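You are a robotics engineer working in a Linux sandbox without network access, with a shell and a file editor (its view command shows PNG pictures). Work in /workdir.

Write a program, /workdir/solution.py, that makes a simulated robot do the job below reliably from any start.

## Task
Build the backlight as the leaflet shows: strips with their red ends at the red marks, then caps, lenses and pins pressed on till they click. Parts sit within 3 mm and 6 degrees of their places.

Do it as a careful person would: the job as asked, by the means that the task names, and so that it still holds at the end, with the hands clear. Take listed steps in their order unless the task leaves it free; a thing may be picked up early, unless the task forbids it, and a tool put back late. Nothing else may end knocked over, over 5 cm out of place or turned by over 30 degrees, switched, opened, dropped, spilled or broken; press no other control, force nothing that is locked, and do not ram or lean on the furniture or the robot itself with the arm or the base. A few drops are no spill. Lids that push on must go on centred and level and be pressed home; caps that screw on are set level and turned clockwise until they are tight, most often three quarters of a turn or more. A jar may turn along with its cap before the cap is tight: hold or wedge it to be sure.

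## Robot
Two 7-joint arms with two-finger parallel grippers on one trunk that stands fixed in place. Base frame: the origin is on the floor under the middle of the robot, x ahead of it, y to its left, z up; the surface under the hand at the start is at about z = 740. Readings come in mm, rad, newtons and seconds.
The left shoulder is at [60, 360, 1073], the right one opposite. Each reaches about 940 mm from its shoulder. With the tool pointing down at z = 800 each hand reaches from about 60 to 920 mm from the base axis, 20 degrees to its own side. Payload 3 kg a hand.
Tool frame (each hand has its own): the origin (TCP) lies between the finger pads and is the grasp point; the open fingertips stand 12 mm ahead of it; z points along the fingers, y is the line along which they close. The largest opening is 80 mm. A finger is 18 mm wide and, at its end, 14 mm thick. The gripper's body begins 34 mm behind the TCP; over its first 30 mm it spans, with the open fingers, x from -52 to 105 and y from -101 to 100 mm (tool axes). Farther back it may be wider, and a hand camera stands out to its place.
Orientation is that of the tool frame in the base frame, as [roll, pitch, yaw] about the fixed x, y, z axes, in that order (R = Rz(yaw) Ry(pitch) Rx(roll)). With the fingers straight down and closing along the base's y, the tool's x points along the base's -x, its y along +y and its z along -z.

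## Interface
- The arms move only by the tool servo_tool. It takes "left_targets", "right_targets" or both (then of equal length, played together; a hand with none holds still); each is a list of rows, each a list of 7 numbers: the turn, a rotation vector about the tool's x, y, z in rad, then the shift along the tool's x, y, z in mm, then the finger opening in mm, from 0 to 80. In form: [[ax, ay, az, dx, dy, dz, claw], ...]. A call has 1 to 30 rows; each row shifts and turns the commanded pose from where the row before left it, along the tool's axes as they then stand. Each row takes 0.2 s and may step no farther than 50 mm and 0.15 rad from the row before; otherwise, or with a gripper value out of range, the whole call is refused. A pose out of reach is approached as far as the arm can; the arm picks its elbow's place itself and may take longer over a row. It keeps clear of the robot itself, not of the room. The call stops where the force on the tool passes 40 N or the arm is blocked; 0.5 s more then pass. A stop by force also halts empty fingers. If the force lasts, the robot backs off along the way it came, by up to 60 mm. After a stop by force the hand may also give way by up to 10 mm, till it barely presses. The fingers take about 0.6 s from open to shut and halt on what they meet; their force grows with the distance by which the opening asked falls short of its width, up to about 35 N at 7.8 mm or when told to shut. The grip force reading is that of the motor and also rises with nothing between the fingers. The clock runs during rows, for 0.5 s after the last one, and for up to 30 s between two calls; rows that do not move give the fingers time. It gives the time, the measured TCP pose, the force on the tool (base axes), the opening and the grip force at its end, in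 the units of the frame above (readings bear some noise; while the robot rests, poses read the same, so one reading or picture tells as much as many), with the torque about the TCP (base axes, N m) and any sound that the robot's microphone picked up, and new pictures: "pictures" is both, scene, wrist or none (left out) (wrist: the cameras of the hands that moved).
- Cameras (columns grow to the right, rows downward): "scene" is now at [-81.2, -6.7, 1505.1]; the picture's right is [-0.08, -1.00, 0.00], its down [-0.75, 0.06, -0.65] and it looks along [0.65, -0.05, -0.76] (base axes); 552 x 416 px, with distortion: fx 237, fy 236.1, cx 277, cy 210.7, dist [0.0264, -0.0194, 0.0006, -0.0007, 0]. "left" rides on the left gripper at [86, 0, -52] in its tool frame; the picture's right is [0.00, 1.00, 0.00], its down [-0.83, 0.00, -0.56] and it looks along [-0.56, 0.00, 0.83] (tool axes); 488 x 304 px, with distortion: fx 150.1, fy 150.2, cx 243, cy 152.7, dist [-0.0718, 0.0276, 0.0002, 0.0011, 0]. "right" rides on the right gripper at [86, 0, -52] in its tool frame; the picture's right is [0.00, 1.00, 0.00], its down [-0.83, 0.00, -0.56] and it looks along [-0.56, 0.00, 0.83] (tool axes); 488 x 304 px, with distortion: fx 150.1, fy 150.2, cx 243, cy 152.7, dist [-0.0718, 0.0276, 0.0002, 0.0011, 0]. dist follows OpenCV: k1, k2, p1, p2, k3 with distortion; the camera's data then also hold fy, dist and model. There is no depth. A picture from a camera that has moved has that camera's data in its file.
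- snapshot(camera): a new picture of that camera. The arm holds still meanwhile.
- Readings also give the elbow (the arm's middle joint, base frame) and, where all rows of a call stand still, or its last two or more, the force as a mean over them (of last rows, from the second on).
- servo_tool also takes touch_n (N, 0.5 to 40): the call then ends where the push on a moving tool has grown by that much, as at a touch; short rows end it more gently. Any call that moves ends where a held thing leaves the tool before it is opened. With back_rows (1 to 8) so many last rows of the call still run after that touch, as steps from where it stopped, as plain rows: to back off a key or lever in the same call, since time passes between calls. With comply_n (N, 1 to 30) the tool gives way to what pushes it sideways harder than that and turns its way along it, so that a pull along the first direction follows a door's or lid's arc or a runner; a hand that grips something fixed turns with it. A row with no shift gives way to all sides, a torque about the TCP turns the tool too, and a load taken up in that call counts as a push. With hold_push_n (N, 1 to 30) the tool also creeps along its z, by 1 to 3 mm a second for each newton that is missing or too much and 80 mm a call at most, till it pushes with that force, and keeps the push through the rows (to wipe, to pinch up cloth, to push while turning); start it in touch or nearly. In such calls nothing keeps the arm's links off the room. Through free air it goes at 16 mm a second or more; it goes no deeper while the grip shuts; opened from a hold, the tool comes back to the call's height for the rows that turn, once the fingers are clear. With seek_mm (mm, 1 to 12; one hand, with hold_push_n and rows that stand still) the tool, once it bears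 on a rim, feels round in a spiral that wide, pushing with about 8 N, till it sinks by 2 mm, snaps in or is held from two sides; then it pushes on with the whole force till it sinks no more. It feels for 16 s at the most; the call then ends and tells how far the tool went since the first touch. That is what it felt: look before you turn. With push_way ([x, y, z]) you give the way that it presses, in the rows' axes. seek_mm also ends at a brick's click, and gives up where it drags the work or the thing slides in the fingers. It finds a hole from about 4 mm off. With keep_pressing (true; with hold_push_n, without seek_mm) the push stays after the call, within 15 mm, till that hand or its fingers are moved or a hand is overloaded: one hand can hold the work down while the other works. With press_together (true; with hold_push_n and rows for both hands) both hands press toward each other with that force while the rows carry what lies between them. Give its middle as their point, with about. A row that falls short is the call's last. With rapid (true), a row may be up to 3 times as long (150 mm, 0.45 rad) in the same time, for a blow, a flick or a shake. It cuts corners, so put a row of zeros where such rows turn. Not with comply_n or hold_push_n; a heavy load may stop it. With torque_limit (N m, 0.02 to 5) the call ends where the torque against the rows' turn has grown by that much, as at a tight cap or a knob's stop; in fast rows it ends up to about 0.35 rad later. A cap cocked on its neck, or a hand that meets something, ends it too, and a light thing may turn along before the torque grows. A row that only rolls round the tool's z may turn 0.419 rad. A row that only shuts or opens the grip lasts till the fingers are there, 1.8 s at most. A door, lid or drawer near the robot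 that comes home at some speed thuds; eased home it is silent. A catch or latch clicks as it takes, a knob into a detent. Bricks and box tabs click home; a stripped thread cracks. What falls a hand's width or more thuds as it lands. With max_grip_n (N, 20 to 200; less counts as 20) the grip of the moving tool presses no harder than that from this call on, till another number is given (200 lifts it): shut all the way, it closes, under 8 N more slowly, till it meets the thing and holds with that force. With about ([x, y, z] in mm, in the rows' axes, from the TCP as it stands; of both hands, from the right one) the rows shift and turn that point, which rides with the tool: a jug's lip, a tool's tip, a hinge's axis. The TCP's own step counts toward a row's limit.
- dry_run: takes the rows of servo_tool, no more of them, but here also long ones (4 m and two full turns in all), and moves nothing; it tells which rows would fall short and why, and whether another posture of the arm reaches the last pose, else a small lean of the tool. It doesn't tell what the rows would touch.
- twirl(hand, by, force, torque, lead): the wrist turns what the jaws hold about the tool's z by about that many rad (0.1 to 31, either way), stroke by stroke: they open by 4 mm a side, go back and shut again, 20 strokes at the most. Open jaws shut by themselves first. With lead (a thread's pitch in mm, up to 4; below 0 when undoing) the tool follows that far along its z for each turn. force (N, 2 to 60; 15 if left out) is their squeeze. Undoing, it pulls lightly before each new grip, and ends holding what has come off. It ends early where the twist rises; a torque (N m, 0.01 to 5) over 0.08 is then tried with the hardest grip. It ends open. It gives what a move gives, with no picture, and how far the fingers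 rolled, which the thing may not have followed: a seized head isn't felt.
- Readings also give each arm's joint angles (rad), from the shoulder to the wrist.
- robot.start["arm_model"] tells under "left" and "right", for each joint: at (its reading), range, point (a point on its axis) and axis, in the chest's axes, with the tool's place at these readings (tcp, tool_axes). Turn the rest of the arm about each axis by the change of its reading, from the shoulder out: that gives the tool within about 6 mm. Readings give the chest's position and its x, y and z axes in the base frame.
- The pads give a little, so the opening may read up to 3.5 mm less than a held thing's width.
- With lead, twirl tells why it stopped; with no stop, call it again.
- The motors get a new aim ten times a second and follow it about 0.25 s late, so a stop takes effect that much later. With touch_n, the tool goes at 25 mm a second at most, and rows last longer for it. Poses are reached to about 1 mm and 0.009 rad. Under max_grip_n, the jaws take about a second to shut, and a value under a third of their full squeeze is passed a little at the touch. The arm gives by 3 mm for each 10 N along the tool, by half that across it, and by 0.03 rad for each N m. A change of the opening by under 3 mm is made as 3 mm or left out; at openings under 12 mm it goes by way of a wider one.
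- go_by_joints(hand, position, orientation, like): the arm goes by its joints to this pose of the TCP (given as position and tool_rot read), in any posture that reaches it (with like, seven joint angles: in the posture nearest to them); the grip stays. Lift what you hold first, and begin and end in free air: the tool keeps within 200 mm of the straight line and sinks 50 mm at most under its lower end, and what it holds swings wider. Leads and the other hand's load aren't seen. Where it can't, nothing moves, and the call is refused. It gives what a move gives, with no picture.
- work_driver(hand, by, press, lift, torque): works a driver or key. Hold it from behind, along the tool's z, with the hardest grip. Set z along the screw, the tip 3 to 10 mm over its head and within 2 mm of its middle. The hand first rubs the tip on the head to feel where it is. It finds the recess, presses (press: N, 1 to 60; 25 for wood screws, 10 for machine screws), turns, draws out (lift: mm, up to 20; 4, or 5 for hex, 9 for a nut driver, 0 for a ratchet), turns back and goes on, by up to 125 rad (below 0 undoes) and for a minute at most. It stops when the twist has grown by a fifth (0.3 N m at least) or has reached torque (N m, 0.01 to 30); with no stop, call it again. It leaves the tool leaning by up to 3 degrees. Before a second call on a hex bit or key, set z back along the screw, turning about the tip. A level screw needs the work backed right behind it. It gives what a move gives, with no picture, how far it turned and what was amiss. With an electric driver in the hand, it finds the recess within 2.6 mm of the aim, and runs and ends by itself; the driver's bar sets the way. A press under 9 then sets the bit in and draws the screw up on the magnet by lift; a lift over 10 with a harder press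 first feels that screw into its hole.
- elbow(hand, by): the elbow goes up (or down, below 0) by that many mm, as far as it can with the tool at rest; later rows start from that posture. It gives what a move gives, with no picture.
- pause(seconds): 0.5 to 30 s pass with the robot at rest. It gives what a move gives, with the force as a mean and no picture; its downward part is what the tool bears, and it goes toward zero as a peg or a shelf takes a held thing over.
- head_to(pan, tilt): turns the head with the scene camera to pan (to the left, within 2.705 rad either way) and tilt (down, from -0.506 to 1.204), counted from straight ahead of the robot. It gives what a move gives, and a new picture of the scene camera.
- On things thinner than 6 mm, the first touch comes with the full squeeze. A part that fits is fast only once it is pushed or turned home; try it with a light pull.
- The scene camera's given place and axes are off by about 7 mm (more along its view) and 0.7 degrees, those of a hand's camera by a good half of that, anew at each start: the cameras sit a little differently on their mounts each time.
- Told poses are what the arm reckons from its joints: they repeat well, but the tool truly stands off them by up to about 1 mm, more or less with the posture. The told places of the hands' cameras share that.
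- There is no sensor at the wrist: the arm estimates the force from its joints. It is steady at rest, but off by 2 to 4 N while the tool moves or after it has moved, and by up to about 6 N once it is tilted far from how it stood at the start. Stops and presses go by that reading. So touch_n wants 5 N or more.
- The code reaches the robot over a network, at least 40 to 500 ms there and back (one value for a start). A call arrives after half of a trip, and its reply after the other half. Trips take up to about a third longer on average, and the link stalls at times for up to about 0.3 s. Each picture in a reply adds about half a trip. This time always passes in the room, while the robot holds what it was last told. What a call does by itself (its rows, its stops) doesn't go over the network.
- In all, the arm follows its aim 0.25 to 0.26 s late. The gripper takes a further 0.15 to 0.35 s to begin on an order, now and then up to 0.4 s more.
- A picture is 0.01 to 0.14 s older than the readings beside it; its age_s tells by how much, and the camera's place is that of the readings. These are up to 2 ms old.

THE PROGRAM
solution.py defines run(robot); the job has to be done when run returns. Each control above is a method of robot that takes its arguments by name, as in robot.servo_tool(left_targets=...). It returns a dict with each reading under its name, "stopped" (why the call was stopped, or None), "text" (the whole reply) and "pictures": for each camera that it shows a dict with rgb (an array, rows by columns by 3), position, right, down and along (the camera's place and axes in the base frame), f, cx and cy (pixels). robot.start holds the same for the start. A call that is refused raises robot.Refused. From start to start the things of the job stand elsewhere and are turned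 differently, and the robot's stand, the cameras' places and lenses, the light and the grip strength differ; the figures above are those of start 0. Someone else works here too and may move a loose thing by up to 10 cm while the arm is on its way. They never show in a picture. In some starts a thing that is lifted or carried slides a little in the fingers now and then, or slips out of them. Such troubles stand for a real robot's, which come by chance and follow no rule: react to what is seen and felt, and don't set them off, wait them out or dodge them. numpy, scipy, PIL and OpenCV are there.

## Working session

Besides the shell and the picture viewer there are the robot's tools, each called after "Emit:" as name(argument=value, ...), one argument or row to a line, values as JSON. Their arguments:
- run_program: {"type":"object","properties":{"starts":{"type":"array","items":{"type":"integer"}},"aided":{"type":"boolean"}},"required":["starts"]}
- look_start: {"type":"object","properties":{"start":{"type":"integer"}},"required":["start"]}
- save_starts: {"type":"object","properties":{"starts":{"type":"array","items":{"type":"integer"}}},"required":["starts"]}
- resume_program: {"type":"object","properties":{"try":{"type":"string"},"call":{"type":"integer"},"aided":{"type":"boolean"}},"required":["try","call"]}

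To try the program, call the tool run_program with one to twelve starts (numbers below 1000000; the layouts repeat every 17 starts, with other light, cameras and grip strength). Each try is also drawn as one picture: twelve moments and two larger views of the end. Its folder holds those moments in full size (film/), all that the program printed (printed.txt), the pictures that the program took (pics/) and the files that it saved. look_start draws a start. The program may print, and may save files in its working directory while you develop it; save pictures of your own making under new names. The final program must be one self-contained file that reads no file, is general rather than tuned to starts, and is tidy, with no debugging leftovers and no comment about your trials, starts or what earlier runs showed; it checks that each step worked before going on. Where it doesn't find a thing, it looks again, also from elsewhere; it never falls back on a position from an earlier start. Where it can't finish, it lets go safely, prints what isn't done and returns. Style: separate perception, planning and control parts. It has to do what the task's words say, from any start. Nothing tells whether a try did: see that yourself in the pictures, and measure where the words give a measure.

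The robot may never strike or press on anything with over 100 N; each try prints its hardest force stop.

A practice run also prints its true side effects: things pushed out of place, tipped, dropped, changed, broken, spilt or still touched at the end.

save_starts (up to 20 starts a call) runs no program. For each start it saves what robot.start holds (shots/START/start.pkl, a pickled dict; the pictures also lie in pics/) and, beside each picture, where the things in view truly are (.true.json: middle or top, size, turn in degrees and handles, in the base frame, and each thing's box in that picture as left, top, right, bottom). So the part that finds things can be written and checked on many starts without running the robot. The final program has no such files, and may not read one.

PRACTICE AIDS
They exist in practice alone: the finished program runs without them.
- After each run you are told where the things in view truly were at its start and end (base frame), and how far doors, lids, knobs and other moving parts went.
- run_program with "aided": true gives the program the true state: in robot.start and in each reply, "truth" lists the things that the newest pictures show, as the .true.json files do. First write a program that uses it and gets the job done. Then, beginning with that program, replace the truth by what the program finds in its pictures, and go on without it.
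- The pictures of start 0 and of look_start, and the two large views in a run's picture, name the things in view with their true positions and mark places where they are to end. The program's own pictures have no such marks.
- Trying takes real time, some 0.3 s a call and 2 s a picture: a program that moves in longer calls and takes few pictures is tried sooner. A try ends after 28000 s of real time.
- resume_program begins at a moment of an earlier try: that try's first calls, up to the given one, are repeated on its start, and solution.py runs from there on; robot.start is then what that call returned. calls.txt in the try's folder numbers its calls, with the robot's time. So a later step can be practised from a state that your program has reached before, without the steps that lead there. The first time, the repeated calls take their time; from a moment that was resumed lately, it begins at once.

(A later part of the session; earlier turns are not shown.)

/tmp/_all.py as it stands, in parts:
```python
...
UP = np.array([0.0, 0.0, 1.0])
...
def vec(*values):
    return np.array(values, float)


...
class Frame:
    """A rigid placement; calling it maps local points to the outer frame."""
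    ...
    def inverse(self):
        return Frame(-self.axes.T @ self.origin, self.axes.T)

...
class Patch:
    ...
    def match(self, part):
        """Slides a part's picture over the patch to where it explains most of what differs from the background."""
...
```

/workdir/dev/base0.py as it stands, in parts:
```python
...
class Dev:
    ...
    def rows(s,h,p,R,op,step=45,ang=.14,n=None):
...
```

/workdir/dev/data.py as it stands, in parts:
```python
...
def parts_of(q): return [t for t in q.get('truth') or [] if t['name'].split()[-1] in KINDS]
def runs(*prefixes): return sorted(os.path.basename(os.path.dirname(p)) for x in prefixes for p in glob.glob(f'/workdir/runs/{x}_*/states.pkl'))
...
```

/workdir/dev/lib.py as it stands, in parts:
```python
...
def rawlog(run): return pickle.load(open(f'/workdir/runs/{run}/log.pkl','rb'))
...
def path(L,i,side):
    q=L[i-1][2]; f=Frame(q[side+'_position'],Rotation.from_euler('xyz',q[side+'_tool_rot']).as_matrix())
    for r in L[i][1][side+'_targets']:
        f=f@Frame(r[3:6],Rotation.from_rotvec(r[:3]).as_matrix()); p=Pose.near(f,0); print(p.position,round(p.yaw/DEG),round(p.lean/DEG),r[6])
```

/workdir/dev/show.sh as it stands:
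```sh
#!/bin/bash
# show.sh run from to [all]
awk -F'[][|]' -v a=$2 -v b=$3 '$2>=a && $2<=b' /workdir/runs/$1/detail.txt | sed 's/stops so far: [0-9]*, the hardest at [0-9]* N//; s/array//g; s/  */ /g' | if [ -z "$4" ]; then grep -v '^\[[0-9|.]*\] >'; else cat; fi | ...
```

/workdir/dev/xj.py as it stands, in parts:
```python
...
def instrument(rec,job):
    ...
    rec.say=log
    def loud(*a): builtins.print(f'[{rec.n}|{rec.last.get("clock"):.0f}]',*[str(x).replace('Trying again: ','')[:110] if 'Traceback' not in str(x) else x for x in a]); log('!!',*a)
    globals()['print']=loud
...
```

```bash
cd /workdir && f(){ W=${4:-190} dev/show.sh 017_start$1 $2 $3 | grep -v 'ADVANCE' | sed "s/'lea'.*strips/strips/; s/Trying again: //"; echo; }; f 35 0 50; f 35 340 405 | grep -v 'examine\|lower\|PRESS'; f 40 275 335; f 45 180 216;  f 39 163 210 | grep -v 'SURVEY'
```

```text
[10|28.3] SURVEY 740.0 {'cha': (495, -48, 11), strips 3 {'cap': 6, 'lens': 9, 'pin': 2}
[12|55.3] lower right (440,120,752.0 y52 l0) over 0.5 xy [-0.6 -0.9] yaw -0.14 F [-0.9 -0.4 -0.2] touch 
[18|70.4] !! the right camera's views of the chassis don't agree.
[30|103.2] SURVEY 740.5 {'cha': (495, -48, 11), strips 3 {'cap': 6, 'lens': 9, 'pin': 2}
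[40|149.6] SURVEY 740.5 {'cha': (495, -50, 11), strips 3 {'cap': 7, 'lens': 9, 'pin': 2}
[42|174.4] lower right (440,120,752.5 y52 l0) over -0.2 xy [ 0.2 -0.1] yaw -0.03 F [-0.1 -0.9 0.7] touch 

[340|819.6] SEATED 18
[342|829.2] chassis (([500.8, -50.8, 740.7]), 11.24)
[342|829.2] filled? lens at (80, 0) None
[345|834.4] chassis (([500.9, -50.8, 740.4]), 11.2)
[350|850.4] INSPECT left pin[519.1 284.7 747. ] t90 y-56 q0.93 T lens d[ 48.9 -262.7 10. ] t0 y-123.0
[353|860.3] grip 11.4 [-1.6 0. 13.5] put lean 40
[358|872.3] SET DOWN
[360|877.8] INSPECT left pin[653.9 275.4 756.3] t0 y0 q0.97 T cap d[ -31.9 -242.4 2.7] t0 y-43.0
[363|885.3] grip 11.5 [-0.2 0. 9. ] seating
[364|888.7] chassis (([499.8, -51.3, 739.7]), 11.06)
[376|903.6] FROM ABOVE
[389|918.9] SEATED 19
[389|918.9] !! no loose pin is in sight.
[402|950.0] SURVEY 740.3 {'cha': (500, -51, 11), strips 0 {'cap': 0, 'lens': 0, 'pin': 4} pin[ 58
[404|969.5] INSPECT left pin[626.1 235. 756.3] t0 y0 q0.93 T cap d[ -4.1 -202. 2.7] t0 y-43.0

[275|571.6] INSPECT left lens[892.9 262.7 744.9] t0 y0 q0.99 T lens d[ 0.1 -0.7 -0.9] t0 y24.0
[277|580.6] examine 2 lens[892.9 262.8 744.8] t0 y0 q0.94 q [0.99, 0.9] T lens d[ 0.1 -0.8 -0.8] t0 y24.0
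[278|583.3] lower left (892,263,756.6 y-15 l20) over 0.0 xy [-0. 0.2] yaw -0.09 F [ 1. -0.4 0.5] CLICK
[279|584.7] grip 15.8 [ 2.9 0. 11.5] seating
[281|591.9] chassis (([571.6, -3.1, 741.1]), -27.61)
[282|594.4] lower left (502,34,770.1 y-180 l20) over 1.9 xy [0.2 0. ] yaw 0.06 F [0.3 0.1 1.4] touch 
[288|599.5] PRESS 27 7/2@1.9 11/3@1.6 15/1@1.3 18/1@1.2 23/3@0.8 29/6@0.3 xy [ 1.1 -0.3] op 16.2
[291|603.8] FROM ABOVE
[293|607.3] lower left (499,34,776.3 y-180 l19) over 1.8 xy [-0.4 -0.7] yaw 0.0 F [ 1.1 -0.1 -0.4] touch 
[302|615.2] PRESS 45 2/1@0.8 7/2@0.7 12/4@0.6 17/3@0.6 22/6@0.5 27/6@0.4 32/6@0.4 36/6@0.3 6/1@0.8# xy [ 1.1 -1. ] op 0.0
[304|617.8] !! the lens did not click.
[317|651.1] SURVEY 740.8 {'cha': (569, -3, -27), strips 0 {'cap': 0, 'lens': 2, 'pin': 5} pin[ 576.
[319|670.8] INSPECT left lens[800.1 368.9 744.9] t0 y0 q0.99 T lens d[-1.1 0.1 -0.9] t0 y139.0
[320|674.1] examine 2 lens[799.9 368.9 744.8] t0 y0 q0.97 q [0.99, 0.95] T lens d[-0.9 0.1 -0.8] t0 y139.0
[321|676.7] lower left (800,369,754.3 y-90 l0) over 0.4 xy [-0.3 -0.3] yaw 0.13 F [ 0.4 -0.8 -0.4] 
[322|678.2] grip 16.2 [0.3 0. 9.9] seating
[323|683.4] chassis (([570.1, -3. , 741.3]), -27.48)
[324|685.8] lower left (527,87,768.3 y-225 l0) over 1.2 xy [ 0.4 -0.4] yaw -0.32 F [0.1 0.2 4.5] 
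[326|687.6] PRESS 27 8/2@1.1 13/3@0.5! xy [ 0.2 -0.5] op 16.2
[329|691.4] SEATED 17
[331|698.8] examine 2 lens[504.8 33. 757.8] t0 y0 q0.83 q [0.82, 0.83] T lens d[-1.8 1. 1.2] t12 y-136.0
[331|698.8] INSPECT left lens[504.8 33. 757.8] t0 y0 q0.83 T lens d[-1.8 1. 1.2] t12 y-136.0
[332|702.4] examine 3 lens[504.8 32.6 757.9] t0 y0 q0.84 q [0.82, 0.84, 0.84] T lens d[-1.8 1.4 1.1] t12 y-136.0
[333|705.6] lower left (505,33,767.4 y-165 l0) over -0.5 xy [ 0.3 -0.1] yaw -0.22 F [-0.9 -0.1 1.3] CLICK
[334|707.0] grip 16.5 [-0.3 0. 9. ] put lean 0

[183|449.5] PRESS 13 5/3@6.6 9/3@6.1 11/4@4.5 16/3@4.2 xy [ 1.2 -1.1] op 10.6
[187|454.2] lower right (511,-74,768.3 y90 l-10) over 6.9 xy [-0.5 0.8] yaw 0.0 F [-0.6 2.5 1.6] touch 
[191|457.4] PRESS 13 7/5@6.5 7/3@5.0 12/5@4.3 15/4@4.2 xy [-1.7 -0.6] op 10.6
[195|462.4] lower right (510,-72,768.3 y90 l-10) over 6.0 xy [1. 0.7] yaw -0.11 F [1.8 2.9 1.6] touch 
[198|464.7] PRESS 13 4/4@5.8 6/6@4.7 4/4@1.5 xy [1.2 1.2] op 10.4
[205|470.2] PRESS 27 12/2@1.5 16/1@1.5 21/1@1.5 26/3@1.4 24/3@0.9 25/4@-0.6 25/6@-2.3 xy [2.8 5. ] op 10.6
[208|474.0] FROM ABOVE
[210|477.4] lower right (513,-75,777.6 y90 l-10) over 0.0 xy [0.2 0.3] yaw 0.0 F [1.2 0.2 2.2] 
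[212|478.9] PRESS 45 2/2@-2.0 2/1@-4.3 xy [ 0.1 -0.1] op 0.0
[214|481.5] !! the cap did not click.

[164|414.4] SET DOWN
[165|418.1] INSPECT right cap[ 760.5 -159.8 745.7] t180 y0 q0.96 T cap d[ 0.5 -0.2 -0.7] t180 y88.0
[166|424.6] examine 2 cap[ 760.5 -159.9 745.4] t180 y0 q0.94 q [0.96, 0.91] T cap d[ 0.5 -0.1 -0.4] t180 y88.0
[167|427.1] lower right (758,-168,757.3 y75 l35) over 2.8 xy [1.2 0.2] yaw 0.04 F [-2.8 -1.6 0.7] touch CLICK
[167|427.1] !! the fingers met something on their way down.
[181|474.2] INSPECT right cap[ 760.7 -159.8 745.7] t180 y0 q0.92 T cap d[ 0.3 -0.2 -0.7] t180 y88.0
[182|478.1] examine 2 cap[ 760.6 -159.8 745.4] t180 y0 q0.87 q [0.93, 0.81] T cap d[ 0.4 -0.2 -0.4] t180 y88.0
[184|481.8] lower right (761,-168,757.3 y90 l35) over 2.3 xy [1.4 0.2] yaw -0.17 F [-2. -1.7 0.1] touch CLICK
[184|481.8] !! the fingers met something on their way down.
[198|526.4] INSPECT right cap[ 760.7 -159.9 745.7] t180 y0 q0.95 T cap d[ 0.3 -0.1 -0.7] t180 y88.0
[199|532.8] examine 2 cap[ 760.6 -159.9 745.5] t180 y0 q0.92 q [0.96, 0.88] T cap d[ 0.4 -0.1 -0.5] t180 y88.0
[200|535.3] lower right (758,-168,757.4 y75 l35) over 1.8 xy [-0.4 0.1] yaw -0.07 F [-2.3 -3. 1. ] touch CLICK
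[201|536.6] grip 9.1 [ 1. 0. 16.] put lean -50
[207|554.6] lower right (720,-453,756.2 y-90 l-50) over 1.8 xy [ 0.4 -0.3] yaw -0.15 F [-2.8 -1.8 1.4] touch CLICK
[209|557.3] SET DOWN
```

```bash
cd /workdir && cat > /tmp/slide.py <<'E'
import sys; sys.path.insert(0,'/workdir/dev')
from data import *
tot=0; ims=[]; rows=[]
for run in runs('013','017'):
    L=rawlog(run); D=open(f'/workdir/runs/{run}/detail.txt').read().split('\n')
    for j,l in enumerate(D):
        m=re.match(r'\[(\d+)\|[\d.]+\] +grip (\S+) \[(.*?)\] seating',l)
        if not m or float(m[2])>17.5: continue
        g=int(m[1]); hold=vec(*map(float,m[3].split()))
        rest=[x for x in D[j+1:j+60] if '] >' not in x]
        c=next((x for x in rest if re.search(r'\] +chassis|!!',x)),'!!')
        if '!!' in c: continue
        n=int(c[1:].split('|')[0]); side='left' if 'left' in L[n][2]['pictures'] else 'right'
        def loc(i):
            q=L[i][2]; f=Frame(q[side+'_position'],Rotation.from_euler('xyz',q[side+'_tool_rot']).as_matrix())
            T=parts_of(q)
            if not T: return None,None,None
            t=min(T,key=lambda t:np.linalg.norm(t['centre']-f(hold))); return f.inverse()(np.array(t['centre'])-3.3*UP*('pin' in t['name']))-hold,t['tilt'],t['name'].split()[-1]
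        a,ta,_=loc(g); b,tb,name=loc(n); tot+=1
        if b is None or np.linalg.norm(b)>15: continue
        seg=[]
        for x in rest:
            if 'SEATED' in x or '!!' in x: seg.append(x); break
            seg.append(x)
        tries=sum('lower' in x for x in seg)-sum('FROM ABOVE' in x for x in seg)
        rows.append((run,n,name,a,b,tb,tries,'!!' in seg[-1],side,hold,g))
        if np.linalg.norm(b)>2.6 or tb>4 or tries>2 or '!!' in seg[-1]: print(run,n,name,'at grip',a.round(1),ta,'hover',b.round(1),tb,'tries',tries,'FAIL'*('!!' in seg[-1]))
print(tot,len(rows)); pickle.dump(rows,open('/tmp/slides.pkl','wb'))
E
python3 /tmp/slide.py
```

```text
013_start18 213 lens at grip [ 0.5 -0.3  0.3] 0 hover [0.8 0.1 0. ] 0 tries 2 FAIL
013_start18 266 lens at grip [ 0.6 -0.2 -0.1] 0 hover [ 0.2 -0.5 -0.2] 0 tries 2 FAIL
013_start20 151 cap at grip [ 2.2 -0.9 -0.3] 0 hover [2.4 0.4 0.7] 1 tries 2 FAIL
013_start20 197 cap at grip [ 2.3 -0.5 -0.2] 0 hover [2.3 0.7 0.3] 0 tries 2 FAIL
013_start20 245 cap at grip [ 1.7 -0.9 -0.4] 0 hover [ 2.1 -0.1  0.5] 1 tries 2 FAIL
013_start23 331 lens at grip [ 1.7  0.1 -0.6] 0 hover [ 0.9 -0.4 -0.8] 0 tries 2 FAIL
013_start24 72 cap at grip [ 1.  -0.4 -0. ] 0 hover [-0.7 -1.4  0.9] 0 tries 2 FAIL
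013_start24 112 cap at grip [-0.1 -0.9 -0.3] 0 hover [-1.3 -1.4 -0. ] 0 tries 2 FAIL
013_start24 234 cap at grip [ 0.6  0.1 -0.1] 0 hover [-0.2  0.5 -0.2] 1 tries 2 FAIL
013_start24 298 cap at grip [ 1.2  0.2 -0.7] 0 hover [ 0.9  0.8 -0.4] 0 tries 2 FAIL
013_start24 345 cap at grip [ 0.8 -0.5 -0.5] 0 hover [1.3 1.  1.2] 0 tries 2 FAIL
013_start24 386 cap at grip [ 0.2  0.4 -0. ] 0 hover [0.6 0.1 0.3] 0 tries 2 FAIL
013_start24 434 cap at grip [ 0.3 -0.2 -0.3] 0 hover [ 0.2  0.6 -0.8] 0 tries 2 FAIL
017_start40 86 cap at grip [1.7 0.6 0.6] 0 hover [2.1 0.1 1.5] 0 tries 1 
017_start40 281 lens at grip [0.4 0.1 0.9] 0 hover [0.4 0.3 0.7] 0 tries 1 FAIL
017_start43 184 cap at grip [ 0.3  0.8 -1.5] 0 hover [-0.3  0.2 -0.9] 10 tries 1 
017_start45 152 cap at grip [-0.7  0.  -0.4] 0 hover [ 0.  -0.7  0.5] 22 tries 6 FAIL
373 324
```

```bash
cd /workdir && cat src/c2_relief.py; sed -n 308,330p src/a_geometry.py; sed -n 108,128p src/c3_planner.py; grep -h 'l35) over\|l30) over' runs/01[3-7]*/detail.txt | grep 'lower' | awk '{print $4,$6,$8}' | sed 's/[()]//g' | awk -F'[, ]' '{printf "%s,%s,%s %s:%s | ", $1,$2,$3,$4,$5}' | fold -w 220
```

```text
def skin(low, high, spacing):
    """Points on the surface of a box."""
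    axes = [np.linspace(a, b, int(np.ceil((b - a) / spacing)) + 1) for a, b in zip(low, high)]
    points = np.stack(np.meshgrid(*axes), -1).reshape(-1, 3)
    return points[((points == low) | (points == high)).any(1)]


@functools.lru_cache
def finger_points(opening):
    return np.vstack([skin(low, high, 2.0 if high[2] > 0 else 4.0) for low, high in finger_boxes(opening)])


BODY_POINTS = np.vstack(
    [skin(*PALM_BOX, 7.0), skin((-52, -22, -70), (-32, 22, -44.5), 6.0)]
    + [np.linspace((x, -23, z), (x, 23, z), 8) for a, b in zip(CAMERA_PROFILE, CAMERA_PROFILE[1:])
       for x, z in np.linspace(a, b, 6)]
    + [ring(62, z, 24) for z in range(-100, -300, -20)])


def tip_height(grip, lean):
    """How far the lowest corner of the fingertips lies above a point of the tool."""
    return (grip[2] - FINGER_TIP) * np.cos(lean) + grip[0] * np.sin(lean) - FINGER_HALF_WIDTH * abs(np.sin(lean))


def pad_margin(points):
    """How far inside the pads' rim points of the tool lie."""
    return np.minimum(FINGER_HALF_WIDTH - abs(points[:, 0]), FINGER_TIP - points[:, 2])


def crowding(relief, pose, opening, width=None):
    """0 where the gripper has plenty of room, more where it has less, infinite where it would touch.

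    With width, the fingers must also be free to shut that far.
    """
    tool = pose.frame
    if relief.clears(tool(BODY_POINTS), 7, 2.0) and (
            width is None or relief.clears(tool(finger_points(width + 2)), 0, 0.4)):
        fingers = tool(finger_points(opening))
        for penalty, room in ((0.0, 5), (1.0, 3), (2.5, 2), (5.0, 1)):
            if relief.clears(fingers, room, 0.4):
                return penalty
    return np.inf


def cheapest(candidates, further_cost):
    """The best of some (cost, item) pairs, where further_cost(item) is slow and never negative."""
    best = (np.inf, None)
    for cost, item in sorted(candidates, key=lambda pair: pair[0]):
        if cost >= best[0]:
            break
        best = min(best, (cost + further_cost(item), item), key=lambda pair: pair[0])
    return best

# The gripper, in the tool frame.
CAMERA = vec(86, 0, -52)
CAMERA_TILT = 34 * DEG
CAMERA_PROFILE = ((32, -62), (68, -62), (88, -49), (105, -63), (105, -90))
FINGER_TIP = 12.0
FINGER_HALF_WIDTH = 9.0
FINGER_THICKNESS = 14.0


def finger_boxes(opening):
    """Lower and upper corners of the boxes that hold both fingers."""
    gap = opening / 2
    one = [((-FINGER_HALF_WIDTH, gap, -7), (FINGER_HALF_WIDTH, gap + FINGER_THICKNESS, FINGER_TIP)),
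           ((-10, gap + 3, -16), (10, gap + 20, -4)),
           ((-11, gap + 5, -40), (11, gap + 27, -14))]
    other = [((a[0], -b[1], a[2]), (b[0], -a[1], b[2])) for a, b in one]
    return np.array(one + other, float)


PALM_BOX = np.array([(-32, -102, -100), (32, 102, -35)], float)
    def calibration_looks(self, side):
        """Views of the chassis from several sides and distances."""
        chassis, reach = self.scene.chassis, self.arms[side].reach
        looks = [self.look(side, chassis((x, 0, FLOOR_HEIGHT)), distance, slant * DEG,
                           reach.outward(chassis.origin) + (reach.mirror * turn + vec(0, -15, 15)) * DEG)
                 for x, distance, slant, turn in ((0, 270, 4, 0), (-70, 170, 0, 45), (-70, 150, 24, 0),
                                                  (40, 170, 0, -30), (-60, 170, 0, -90))]
        return [pose for _, pose in looks if pose]

    def bench(self, near, room=45):
        """Free places on the table, each with a cost for its distance and for being close to the edge."""
        places = self.scene.bare_table * (1, 1, 0) + self.scene.table * UP
        places = places[self.relief.under(places, room) < self.scene.table + 1]
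        return [(apart(place, near) / 120 + max(0, 120 - self.scene.inland(place)) / 40, place) for place in places]

    def probe(self, side):
        """A pose in which the shut fingertips would just touch a free place on the table, or None."""
        reach = self.arms[side].reach
        poses = [(cost, Pose(place + FINGER_TIP * UP, reach.outward(place)))
                 for cost, place in self.bench(self.scene.chassis.origin, 60)]
        return cheapest(poses, lambda pose: self._effort(side, pose.raised(1), 0))[1]
712,362,756.8 l35:0.2 | 677,-469,756.7 l35:-0.1 | 675,-565,755.8 l35:0.5 | 523,-383,756.8 l35:0.4 | 441,-449,755.9 l35:-0.2 | 672,285,756.4 l30:1.0 | 521,446,757.2 l35:-0.4 | 675,569,755.7 l35:0.1 | 675,568,756.7 l35:-0.
1 | 681,566,756.8 l35:-0.0 | 754,590,756.9 l35:0.1 | 716,647,757.5 l35:0.5 | 807,-437,757.0 l30:0.3 | 758,-569,757.6 l35:1.4 | 444,167,756.9 l35:0.3 | 442,70,756.3 l35:-0.0 | 526,233,755.6 l35:-0.2 | 605,263,767.9 l35:-0
.6 | 608,313,767.8 l35:0.1 | 724,180,756.6 l30:0.7 | 677,448,756.6 l35:0.4 | 688,398,756.0 l35:-0.2 | 817,-460,755.1 l30:-0.1 | 678,167,756.1 l35:0.3 | 444,209,756.8 l35:0.3 | 484,235,757.4 l35:0.2 | 857,-346,756.2 l30:0
.6 | 796,72,769.7 l30:5.5 | 801,78,778.2 l30:1.6 | 801,78,778.2 l30:1.7 | 650,161,756.7 l35:-0.7 | 798,326,755.8 l35:-0.7 | 523,-383,757.2 l35:0.1 | 445,-129,756.2 l35:-0.6 | 671,283,756.6 l30:0.2 | 749,471,756.8 l35:0.1
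 | 717,565,756.7 l35:0.1 | 808,-437,756.3 l30:1.0 | 688,357,756.4 l35:0.5 | 758,-168,757.3 l35:2.8 | 761,-168,757.3 l35:2.3 | 758,-168,757.4 l35:1.8 | 720,-450,755.7 l35:-0.7 | 442,112,756.0 l35:0.1 | 446,168,756.3 l35:-
0.5 | 689,394,756.6 l35:0.1 | 633,-42,761.1 l35:-0.1 | 720,-246,755.7 l35:-1.1 | 565,79,755.8 l35:-0.6 | 485,115,756.9 l35:-0.0 | 557,-485,755.8 l35:-0.0 | 514,-61,759.3 l30:-0.2 | 410,37,755.7 l35:-0.1 | 724,181,756.5 l
30:0.8 | 715,449,756.7 l35:0.2 | 689,398,756.2 l35:-0.6 | 795,-526,756.3 l35:-0.4 | 677,168,756.7 l35:0.0 | 639,205,756.8 l35:0.1 | 600,166,755.6 l35:0.1 | 599,163,756.7 l35:0.9 | 646,205,756.6 l35:-0.0 | 795,166,757.5 l
30:0.1 | 838,323,757.1 l35:0.7 | 761,445,757.0 l35:-0.0 | 
```

```bash
cd /workdir; wc -l src/*.py; cat src/e_job.py
```

```text
   328 src/a_geometry.py
   279 src/b1_view.py
   253 src/b2_chassis.py
   229 src/b3_parts.py
   267 src/b4_scene.py
    62 src/c1_reach.py
    54 src/c2_relief.py
   371 src/c3_planner.py
   222 src/d_arm.py
   421 src/e_job.py
  2486 total


# =============================================================================
# The job
# =============================================================================

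class Job:
    """Works through the leaflet's steps; after a setback it takes stock and goes on."""

    STAGES = (None, CAP, LENS, PIN)
    PATIENCE = 7
    HOVER = 22.0
    CLOSE_LOOK = 125.0

    def __init__(self, robot):
        self.scene = Scene()
        self.arms = {side: Arm(robot, side) for side in ("left", "right")}
        self.surveys = 0
        self.attempts = []

    def build(self):
        if self.persevere(self.get_ready, lambda: all(arm.optics.calibrated for arm in self.arms.values())):
            all(self.finish_stage(kind) for kind in self.STAGES)

    def persevere(self, step, done, limit=PATIENCE):
        """Repeats a step until done() holds, taking stock after each setback; returns whether it came to hold."""
        setbacks, upset = 0, False
        for _ in range(3 * limit):
            if done() or setbacks > limit:
                break
            try:
                if upset:
                    self.take_stock()
                upset = False
                step()
            except Setback as setback:
                print(f"Trying again: {setback}.")
                setbacks, upset = setbacks + 1, True
                self.get_clear()
        return done()

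    def finish_stage(self, kind):
        for _ in range(3):
            while self.scene.open_seats(kind):
                count = len(self.scene.open_seats(kind))
                if not self.persevere(lambda: self.advance(kind), lambda: len(self.scene.open_seats(kind)) < count):
                    return False
            if self.confirm(kind):
                return True
        return False

    def advance(self, kind):
        """One pick, unless a hand is loaded already, and one put."""
        if not any(arm.load for arm in self.arms.values()):
            if kind:
                self.fetch_part(kind)
            else:
                self.fetch_strip()
        for arm in self.arms.values():
            if arm.load and not arm.load.transfer.seating:
                self.set_down(arm)
            elif arm.load and arm.load.part:
                self.seat_part(arm)
            elif arm.load:
                self.lay_strip(arm)

    # Getting about

    def plan(self, without=None):
        return Planner(self.scene, self.arms, without)

    def way(self, arm, goal):
        """A route to the goal, with the other arm out of the way."""
        for other in self.arms.values():
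            if other is not arm:
                self.park(other)
        return self.route(arm, goal)

    def route(self, arm, goal):
        load = arm.load_points
        if arm.load and not arm.load.part:
            load = np.vstack([load, load + 15 * UP])
        route = goal and self.plan().route(arm.side, goal, load)
        if not route:
            raise Setback(f"the {arm.side} arm finds no way")
        return route

    def park(self, arm):
        parking = self.plan().parking(arm.side)
        if np.linalg.norm(arm.pose.position - parking.position) > 20:
            arm.travel(self.route(arm, parking))

    def look_at(self, arm, point, distance=CLOSE_LOOK, slant=0.0, yaws=Planner.YAWS):
        _, pose = self.plan().look(arm.side, point, distance, slant, yaws)
        return arm.look(self.way(arm, pose))

    def nearest_arm(self, point):
        plan = self.plan()
        return min(self.arms.values(), key=lambda arm: plan.look(arm.side, point, self.CLOSE_LOOK)[0]
                   + apart(point, arm.reach.shoulder) / 100)

    def get_clear(self):
        """Lifts the hands out of the work."""
        for arm in self.arms.values():
            with contextlib.suppress(Setback):
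                if arm.pose.position[2] < self.scene.table + 120:
                    arm.rise(45)
                    arm.move(arm.reach.within(arm.pose, 640), rest=1)

    def wind_up(self):
        """Lets go of what is still held, clears the hands and tells what isn't done."""
        for step in (self.let_go, self.park):
            for arm in self.arms.values():
                try:
                    step(arm)
                except Setback as setback:
                    print(f"While clearing up: {setback}.")
                    self.get_clear()
        undone = [str(seat) for seat in self.scene.seats if not seat.filled]
        print("Not done: " + ", ".join(undone) if undone else "The backlight is built.")

    def let_go(self, arm):
        """Puts a load back where it came from."""
        if arm.load:
            transfer = arm.load.transfer
            arm.travel(self.way(arm, transfer.pick.raised(self.HOVER)))
            arm.lower(transfer.pick, beyond=1)
            arm.release(transfer.opening)

    # Taking stock

    def overlook(self, arm):
        return [arm.look(self.way(arm, pose), claw=None if arm.load else 30)
                for pose in self.plan().stations(arm.side, self.surveys)]

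    def take_stock(self):
        """Surveys the whole table, each time from other places; returns each arm's views."""
        views = {}
        for side, arm in self.arms.items():
            views[side] = self.overlook(arm)
            if not arm.optics.calibrated:
                balance_colours(views[side], self.scene.table)
        self.surveys += 1
        self.scene.survey(views["left"] + views["right"])
        if "chassis" not in self.scene.furniture:
            raise Setback("the chassis is not in sight")
        return views

    def get_ready(self):
        """Finds everything, feels for the table's height and calibrates the hand cameras on the chassis."""
        views = self.take_stock()
        self.feel_table(self.arms["right"])
        for side in ("right", "left"):
            arm = self.arms[side]
            views[side] += [arm.look(self.way(arm, pose), claw=50) for pose in self.plan().calibration_looks(side)]
            chassis = calibrate(views[side], Frame.level((*self.scene.chassis.origin[:2], self.scene.table),
                                                         self.scene.chassis.yaw))
            if chassis is None:
                raise Setback(f"the {side} camera's views of the chassis don't agree")
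        self.scene.survey(views["left"] + views["right"])

    def feel_table(self, arm):
        touch = self.plan().probe(arm.side)
        arm.travel(self.way(arm, touch and touch.raised(25)), claw=13)
        height = arm.lower(touch, beyond=15)
        arm.rise(30)
        if abs(height) > 14:
            raise Setback("the table is not where it was expected")
        self.scene.table += height

    def track_chassis(self, view):
        chassis = self.scene.track_chassis(view)
        if chassis is None:
            raise Setback("the chassis is not where it was")
        return chassis

    def hover(self, arm, pose):
        """Goes to a pose over the chassis; returns the view from there and the chassis' frame as this arm sees it."""
        view = arm.look(self.way(arm, pose))
        chassis = self.scene.track_chassis(view)
        if chassis is None:
            chassis = self.track_chassis(self.look_at(arm, self.scene.chassis.origin, 200))
            view = arm.look(self.way(arm, pose))
        return view, chassis

    def confirm(self, kind):
        """Looks over the seats of one kind; those seen to be empty count as open again."""
        seats = [seat for seat in self.scene.seats if seat.kind is kind]
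        unseen = list(seats)

        def look():
            point = self.scene.chassis(unseen[0].point * (0.8, 0.5, 1))
            view = self.look_at(self.nearest_arm(point), point, 200)
            self.track_chassis(view)
            for seat in [seat for seat in unseen if apart(self.scene.chassis(seat.point), view.camera.origin) < 170]:
                filled = self.scene.shows_filled(view, seat)
                if filled is not None:
                    seat.filled = bool(filled)
                    unseen.remove(seat)

        self.persevere(look, lambda: not unseen, 2)
        return all(seat.filled for seat in seats)

    def tried(self, point):
        return sum(apart(point, other) < 15 for other in self.attempts)

    # Strips

    def choose_strip(self):
        """The strip to take next, with the way to take it; what lies on top or over the chassis goes first."""
        def rank(strip):
            in_the_way = self.scene.over_chassis(strip(np.vstack(STRIP_PIECES))).any()
            return (self.tried(strip.origin) + 3 * self.scene.buried(strip) - 2 * in_the_way,
                    apart(strip.origin, self.scene.chassis.origin))

        for strip in sorted(self.scene.strips, key=rank):
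            transfer = self.plan(strip).strip_transfer(strip)
            if transfer:
                return strip, transfer
        raise Setback("no strip that can be taken is in sight")

    def fetch_strip(self):
        strip, transfer = self.choose_strip()
        self.attempts.append(strip.origin)
        arm = self.arms[transfer.side]
        view = arm.look(self.way(arm, transfer.pick.raised(30)), claw=transfer.opening)
        seen = fit_strip([view], strip, (3, 3, 1, 0.02, 0.01, 0.02))
        if seen is None:
            raise Setback("a strip is not where it was")
        transfer.pick = self.plan().laying(arm.side, transfer.hold, seen)
        arm.take(None, transfer)
        self.scene.forget(strip)

    def aim_strip(self, arm, view, place):
        """The pose that brings the strip in the hand, as a view shows it, to a place."""
        hold = strip_in_hand(view, arm.load.hold)
        if hold is None:
            self.let_go(arm)
            raise Setback("the strip has shifted in the hand")
        arm.load.hold = hold
        return self.plan().laying(arm.side, hold, place)

    def lay_strip(self, arm):
        width = arm.load.transfer.width
        _, choice = self.plan().rib(arm.side, arm.load.hold, width)
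        if choice is None:
            self.let_go(arm)
            raise Setback("no rib can be reached with the strip")
        seat, put = choice
        view, chassis = self.hover(arm, put.raised(50))
        view = arm.look([self.aim_strip(arm, view, chassis @ Frame(seat.point)).raised(20)])
        chassis = self.scene.track_chassis(view) or chassis
        put = self.aim_strip(arm, view, chassis @ Frame(seat.point))
        if arm.feel_in(put, ON_STUDS) is None:
            raise Setback("the strip did not go over its studs")
        arm.ease_off()
        arm.release(width + 6)
        view = self.look_at(arm, self.scene.chassis(seat.point), 170)
        seat.filled = True
        self.track_chassis(view)
        if not self.scene.shows_filled(view, seat):
            seat.filled = False
            raise Setback("the strip does not lie flat on its rib")

    # Caps, lenses and pins

    def choose_part(self, kind):
        """The most promising part; from afar a lens and a pin may be taken for each other."""
        def doubt(part):
            return (self.tried(part.centre) + 1.5 * (part.kind is not kind) + 0.5 * (not part.upright)
                    + self.scene.over_chassis(part.centre) + 2 * (part.quality < 0.7))

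        parts = [part for part in self.scene.parts if part.kind is kind
                 or CAP not in (kind, part.kind) and not self.tried(part.centre)]
        if not parts:
            raise Setback(f"no loose {kind.name} is in sight")
        return min(parts, key=lambda part: (doubt(part), apart(part.centre, self.scene.chassis.origin)))

    def examine(self, views, part):
        """Replaces a part in the scene by what these close views show."""
        self.scene.forget(part)
        sightings = [sighting for sighting in self.scene.identify(views, part, 6) if sighting.part.quality > 0.35]
        if not sightings or not self.scene.over_chassis(part.centre) and len(sightings) < len(views):
            raise Setback(f"a {part.kind.name} is not where it was")
        part = self.scene.settle(sightings, self.scene.ground())
        self.scene.parts.append(part)
        return part

    def inspect(self, arm, part):
        """Looks closely at a part and its neighbours; returns the part, or None if it is gone, and the views."""
        views = [self.look_at(arm, part.centre)]
        self.scene.review(views[0], part.centre, 50)
        near = [other for other in self.scene.parts
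                if (other.kind is CAP) == (part.kind is CAP) and apart(other.centre, part.centre) < 30]
        if not near:
            return None, views
        part = min(near, key=lambda other: apart(other.centre, part.centre))
        if not (part.upright or part.inverted) or self.scene.over_chassis(part.centre):
            yaws = part.yaw + (np.pi / 2 if part.kind is PIN else 0) + vec(0, -20, 20, 180, 160, 200) * DEG
            plan = self.plan()
            pose = (plan.look(arm.side, part.centre, 110, 30 * DEG, yaws)[1]
                    or plan.look(arm.side, part.centre, 110, 30 * DEG)[1])
            if pose:
                views.append(arm.look(self.way(arm, pose)))
                part = self.examine(views, part)
        return part, views

    def fetch_part(self, kind):
        part = self.choose_part(kind)
        self.attempts.append(part.centre)
        part, views = self.inspect(self.nearest_arm(part.centre), part)
        for _ in range(3):
            if part is None or part.kind is not kind or self.press_home(part):
                return
            transfer = self.plan(part).part_transfer(part)
            if transfer is None:
                self.draw_out(part)
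                return
            arm, planned = self.arms[transfer.side], part
            if views[0].optics is not arm.optics:
                views = [self.look_at(arm, part.centre)]
            hover = arm.look(self.way(arm, transfer.pick.raised(self.HOVER)), claw=transfer.opening)
            part = self.examine(views + [hover], part)
            if (part.kind is kind and np.linalg.norm(part.centre - planned.centre) < 2
                    and part.frame.axis @ planned.frame.axis > np.cos(8 * DEG)):
                break
            views.append(hover)
        else:
            raise Setback(f"the views of a {kind.name} don't agree")
        transfer.pick = transfer.pick.moved(part.centre - planned.centre)
        arm.take(part, transfer)
        self.scene.forget(part)

    def draw_out(self, part):
        """Moves a part that the fingers can't get round."""
        choice = self.plan(part).drag(part)
        if choice is None:
            raise Setback(f"a {part.kind.name} can't be taken")
        side, start, end = choice
        arm = self.arms[side]
        arm.travel(self.way(arm, start.raised(self.HOVER)), claw=0)
        arm.drag(start, end)
        part.centre = part.centre + 0.7 * (end.position - start.position)

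    def press_home(self, part):
        """Presses a part that was left standing on its seat; returns whether it is home now."""
        seat = self.scene.seat_under(part)
        if seat is None:
            return False
        arm = self.nearest_arm(part.centre)
        put = self.plan(part).over_seat(arm.side, seat)
        _, chassis = self.hover(arm, put and put.raised(self.HOVER + 10))
        arm.clicked = False
        seat.filled = self.press_from_above(arm, part.kind, chassis(seat.point))
        if seat.filled:
            self.scene.forget(part)
        return seat.filled

    def seat_part(self, arm):
        part, grip, transfer = arm.load.part, arm.load.hold.origin, arm.load.transfer
        _, choice = self.plan().seat(arm.side, part.kind, grip, transfer.put_lean)
        if choice is None:
            transfer.seating = False
            raise Setback(f"no seat can be reached with the {part.kind.name}")
        seat, put = choice
        transfer.seating = False
        _, chassis = self.hover(arm, put.raised(self.HOVER))
        put = arm.feel_in(Pose.placing(grip, chassis(seat.point), put.yaw, put.lean), ON_SEAT[part.kind])
        if put is None:
            raise Setback(f"the {part.kind.name} did not go onto its seat")
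        arm.press(ON_SEAT[part.kind].push, put.raised(-0.8))
        arm.ease_off()
        centre = arm.tool(grip) - arm.height_over(put) * UP
        arm.release(transfer.width + 8)
        seat.filled = arm.clicked or self.press_from_above(arm, part.kind, centre)
        if not seat.filled:
            raise Setback(f"the {part.kind.name} did not click")

    def press_from_above(self, arm, kind, centre):
        """Presses a part home with the fingertips, which stay apart for a pin's spike; returns whether it is home."""
        home = Planner.pressing(arm.pose, centre + kind.half_height * UP)
        arm.travel([home.raised(self.HOVER)], claw=8.5 if kind is PIN else 0)
        arm.lower(home)
        arm.press(45, home.raised(-3))
        all_the_way = arm.force[2] > 35 and abs(arm.height_over(home)) < 0.6
        arm.ease_off()
        arm.rise(30)
        return arm.clicked or all_the_way

    def set_down(self, arm):
        """Puts a part down in its new attitude, on a place that a look has shown to be free."""
        part, transfer = arm.load.part, arm.load.transfer
        _, choice = self.plan().place(arm.side, part, arm.load.hold, transfer.put_lean)
        if choice is None:
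            self.let_go(arm)
            raise Setback(f"there is no place for the {part.kind.name}")
        place, put = choice
        view = self.look_at(arm, place)
        self.scene.review(view, place, 50)
        in_holder = place[2] > self.scene.table + 1
        seen = find_hole(view, place) if in_holder else place
        if seen is None or not (in_holder or is_table(view.colours(place + ring(15, 0))).mean() > 0.7):
            raise Setback(f"the place for the {part.kind.name} is not free")
        put = put.moved(seen - place)
        arm.travel(self.way(arm, put.raised(self.HOVER)))
        if not in_holder:
            arm.lower(put, beyond=0.5)
        elif arm.feel_in(put, IN_HOLDER) is None:
            self.let_go(arm)
            raise Setback("the pin did not go into the holder")
        part = Part.at(part.kind, arm.tool @ arm.load.hold)
        arm.release(transfer.width + 12)
        self.scene.parts.append(replace(part, centre=seen + part.clearance * UP))


def run(robot):
    job = Job(robot)
    try:
        job.build()
    finally:
        job.wind_up()
```

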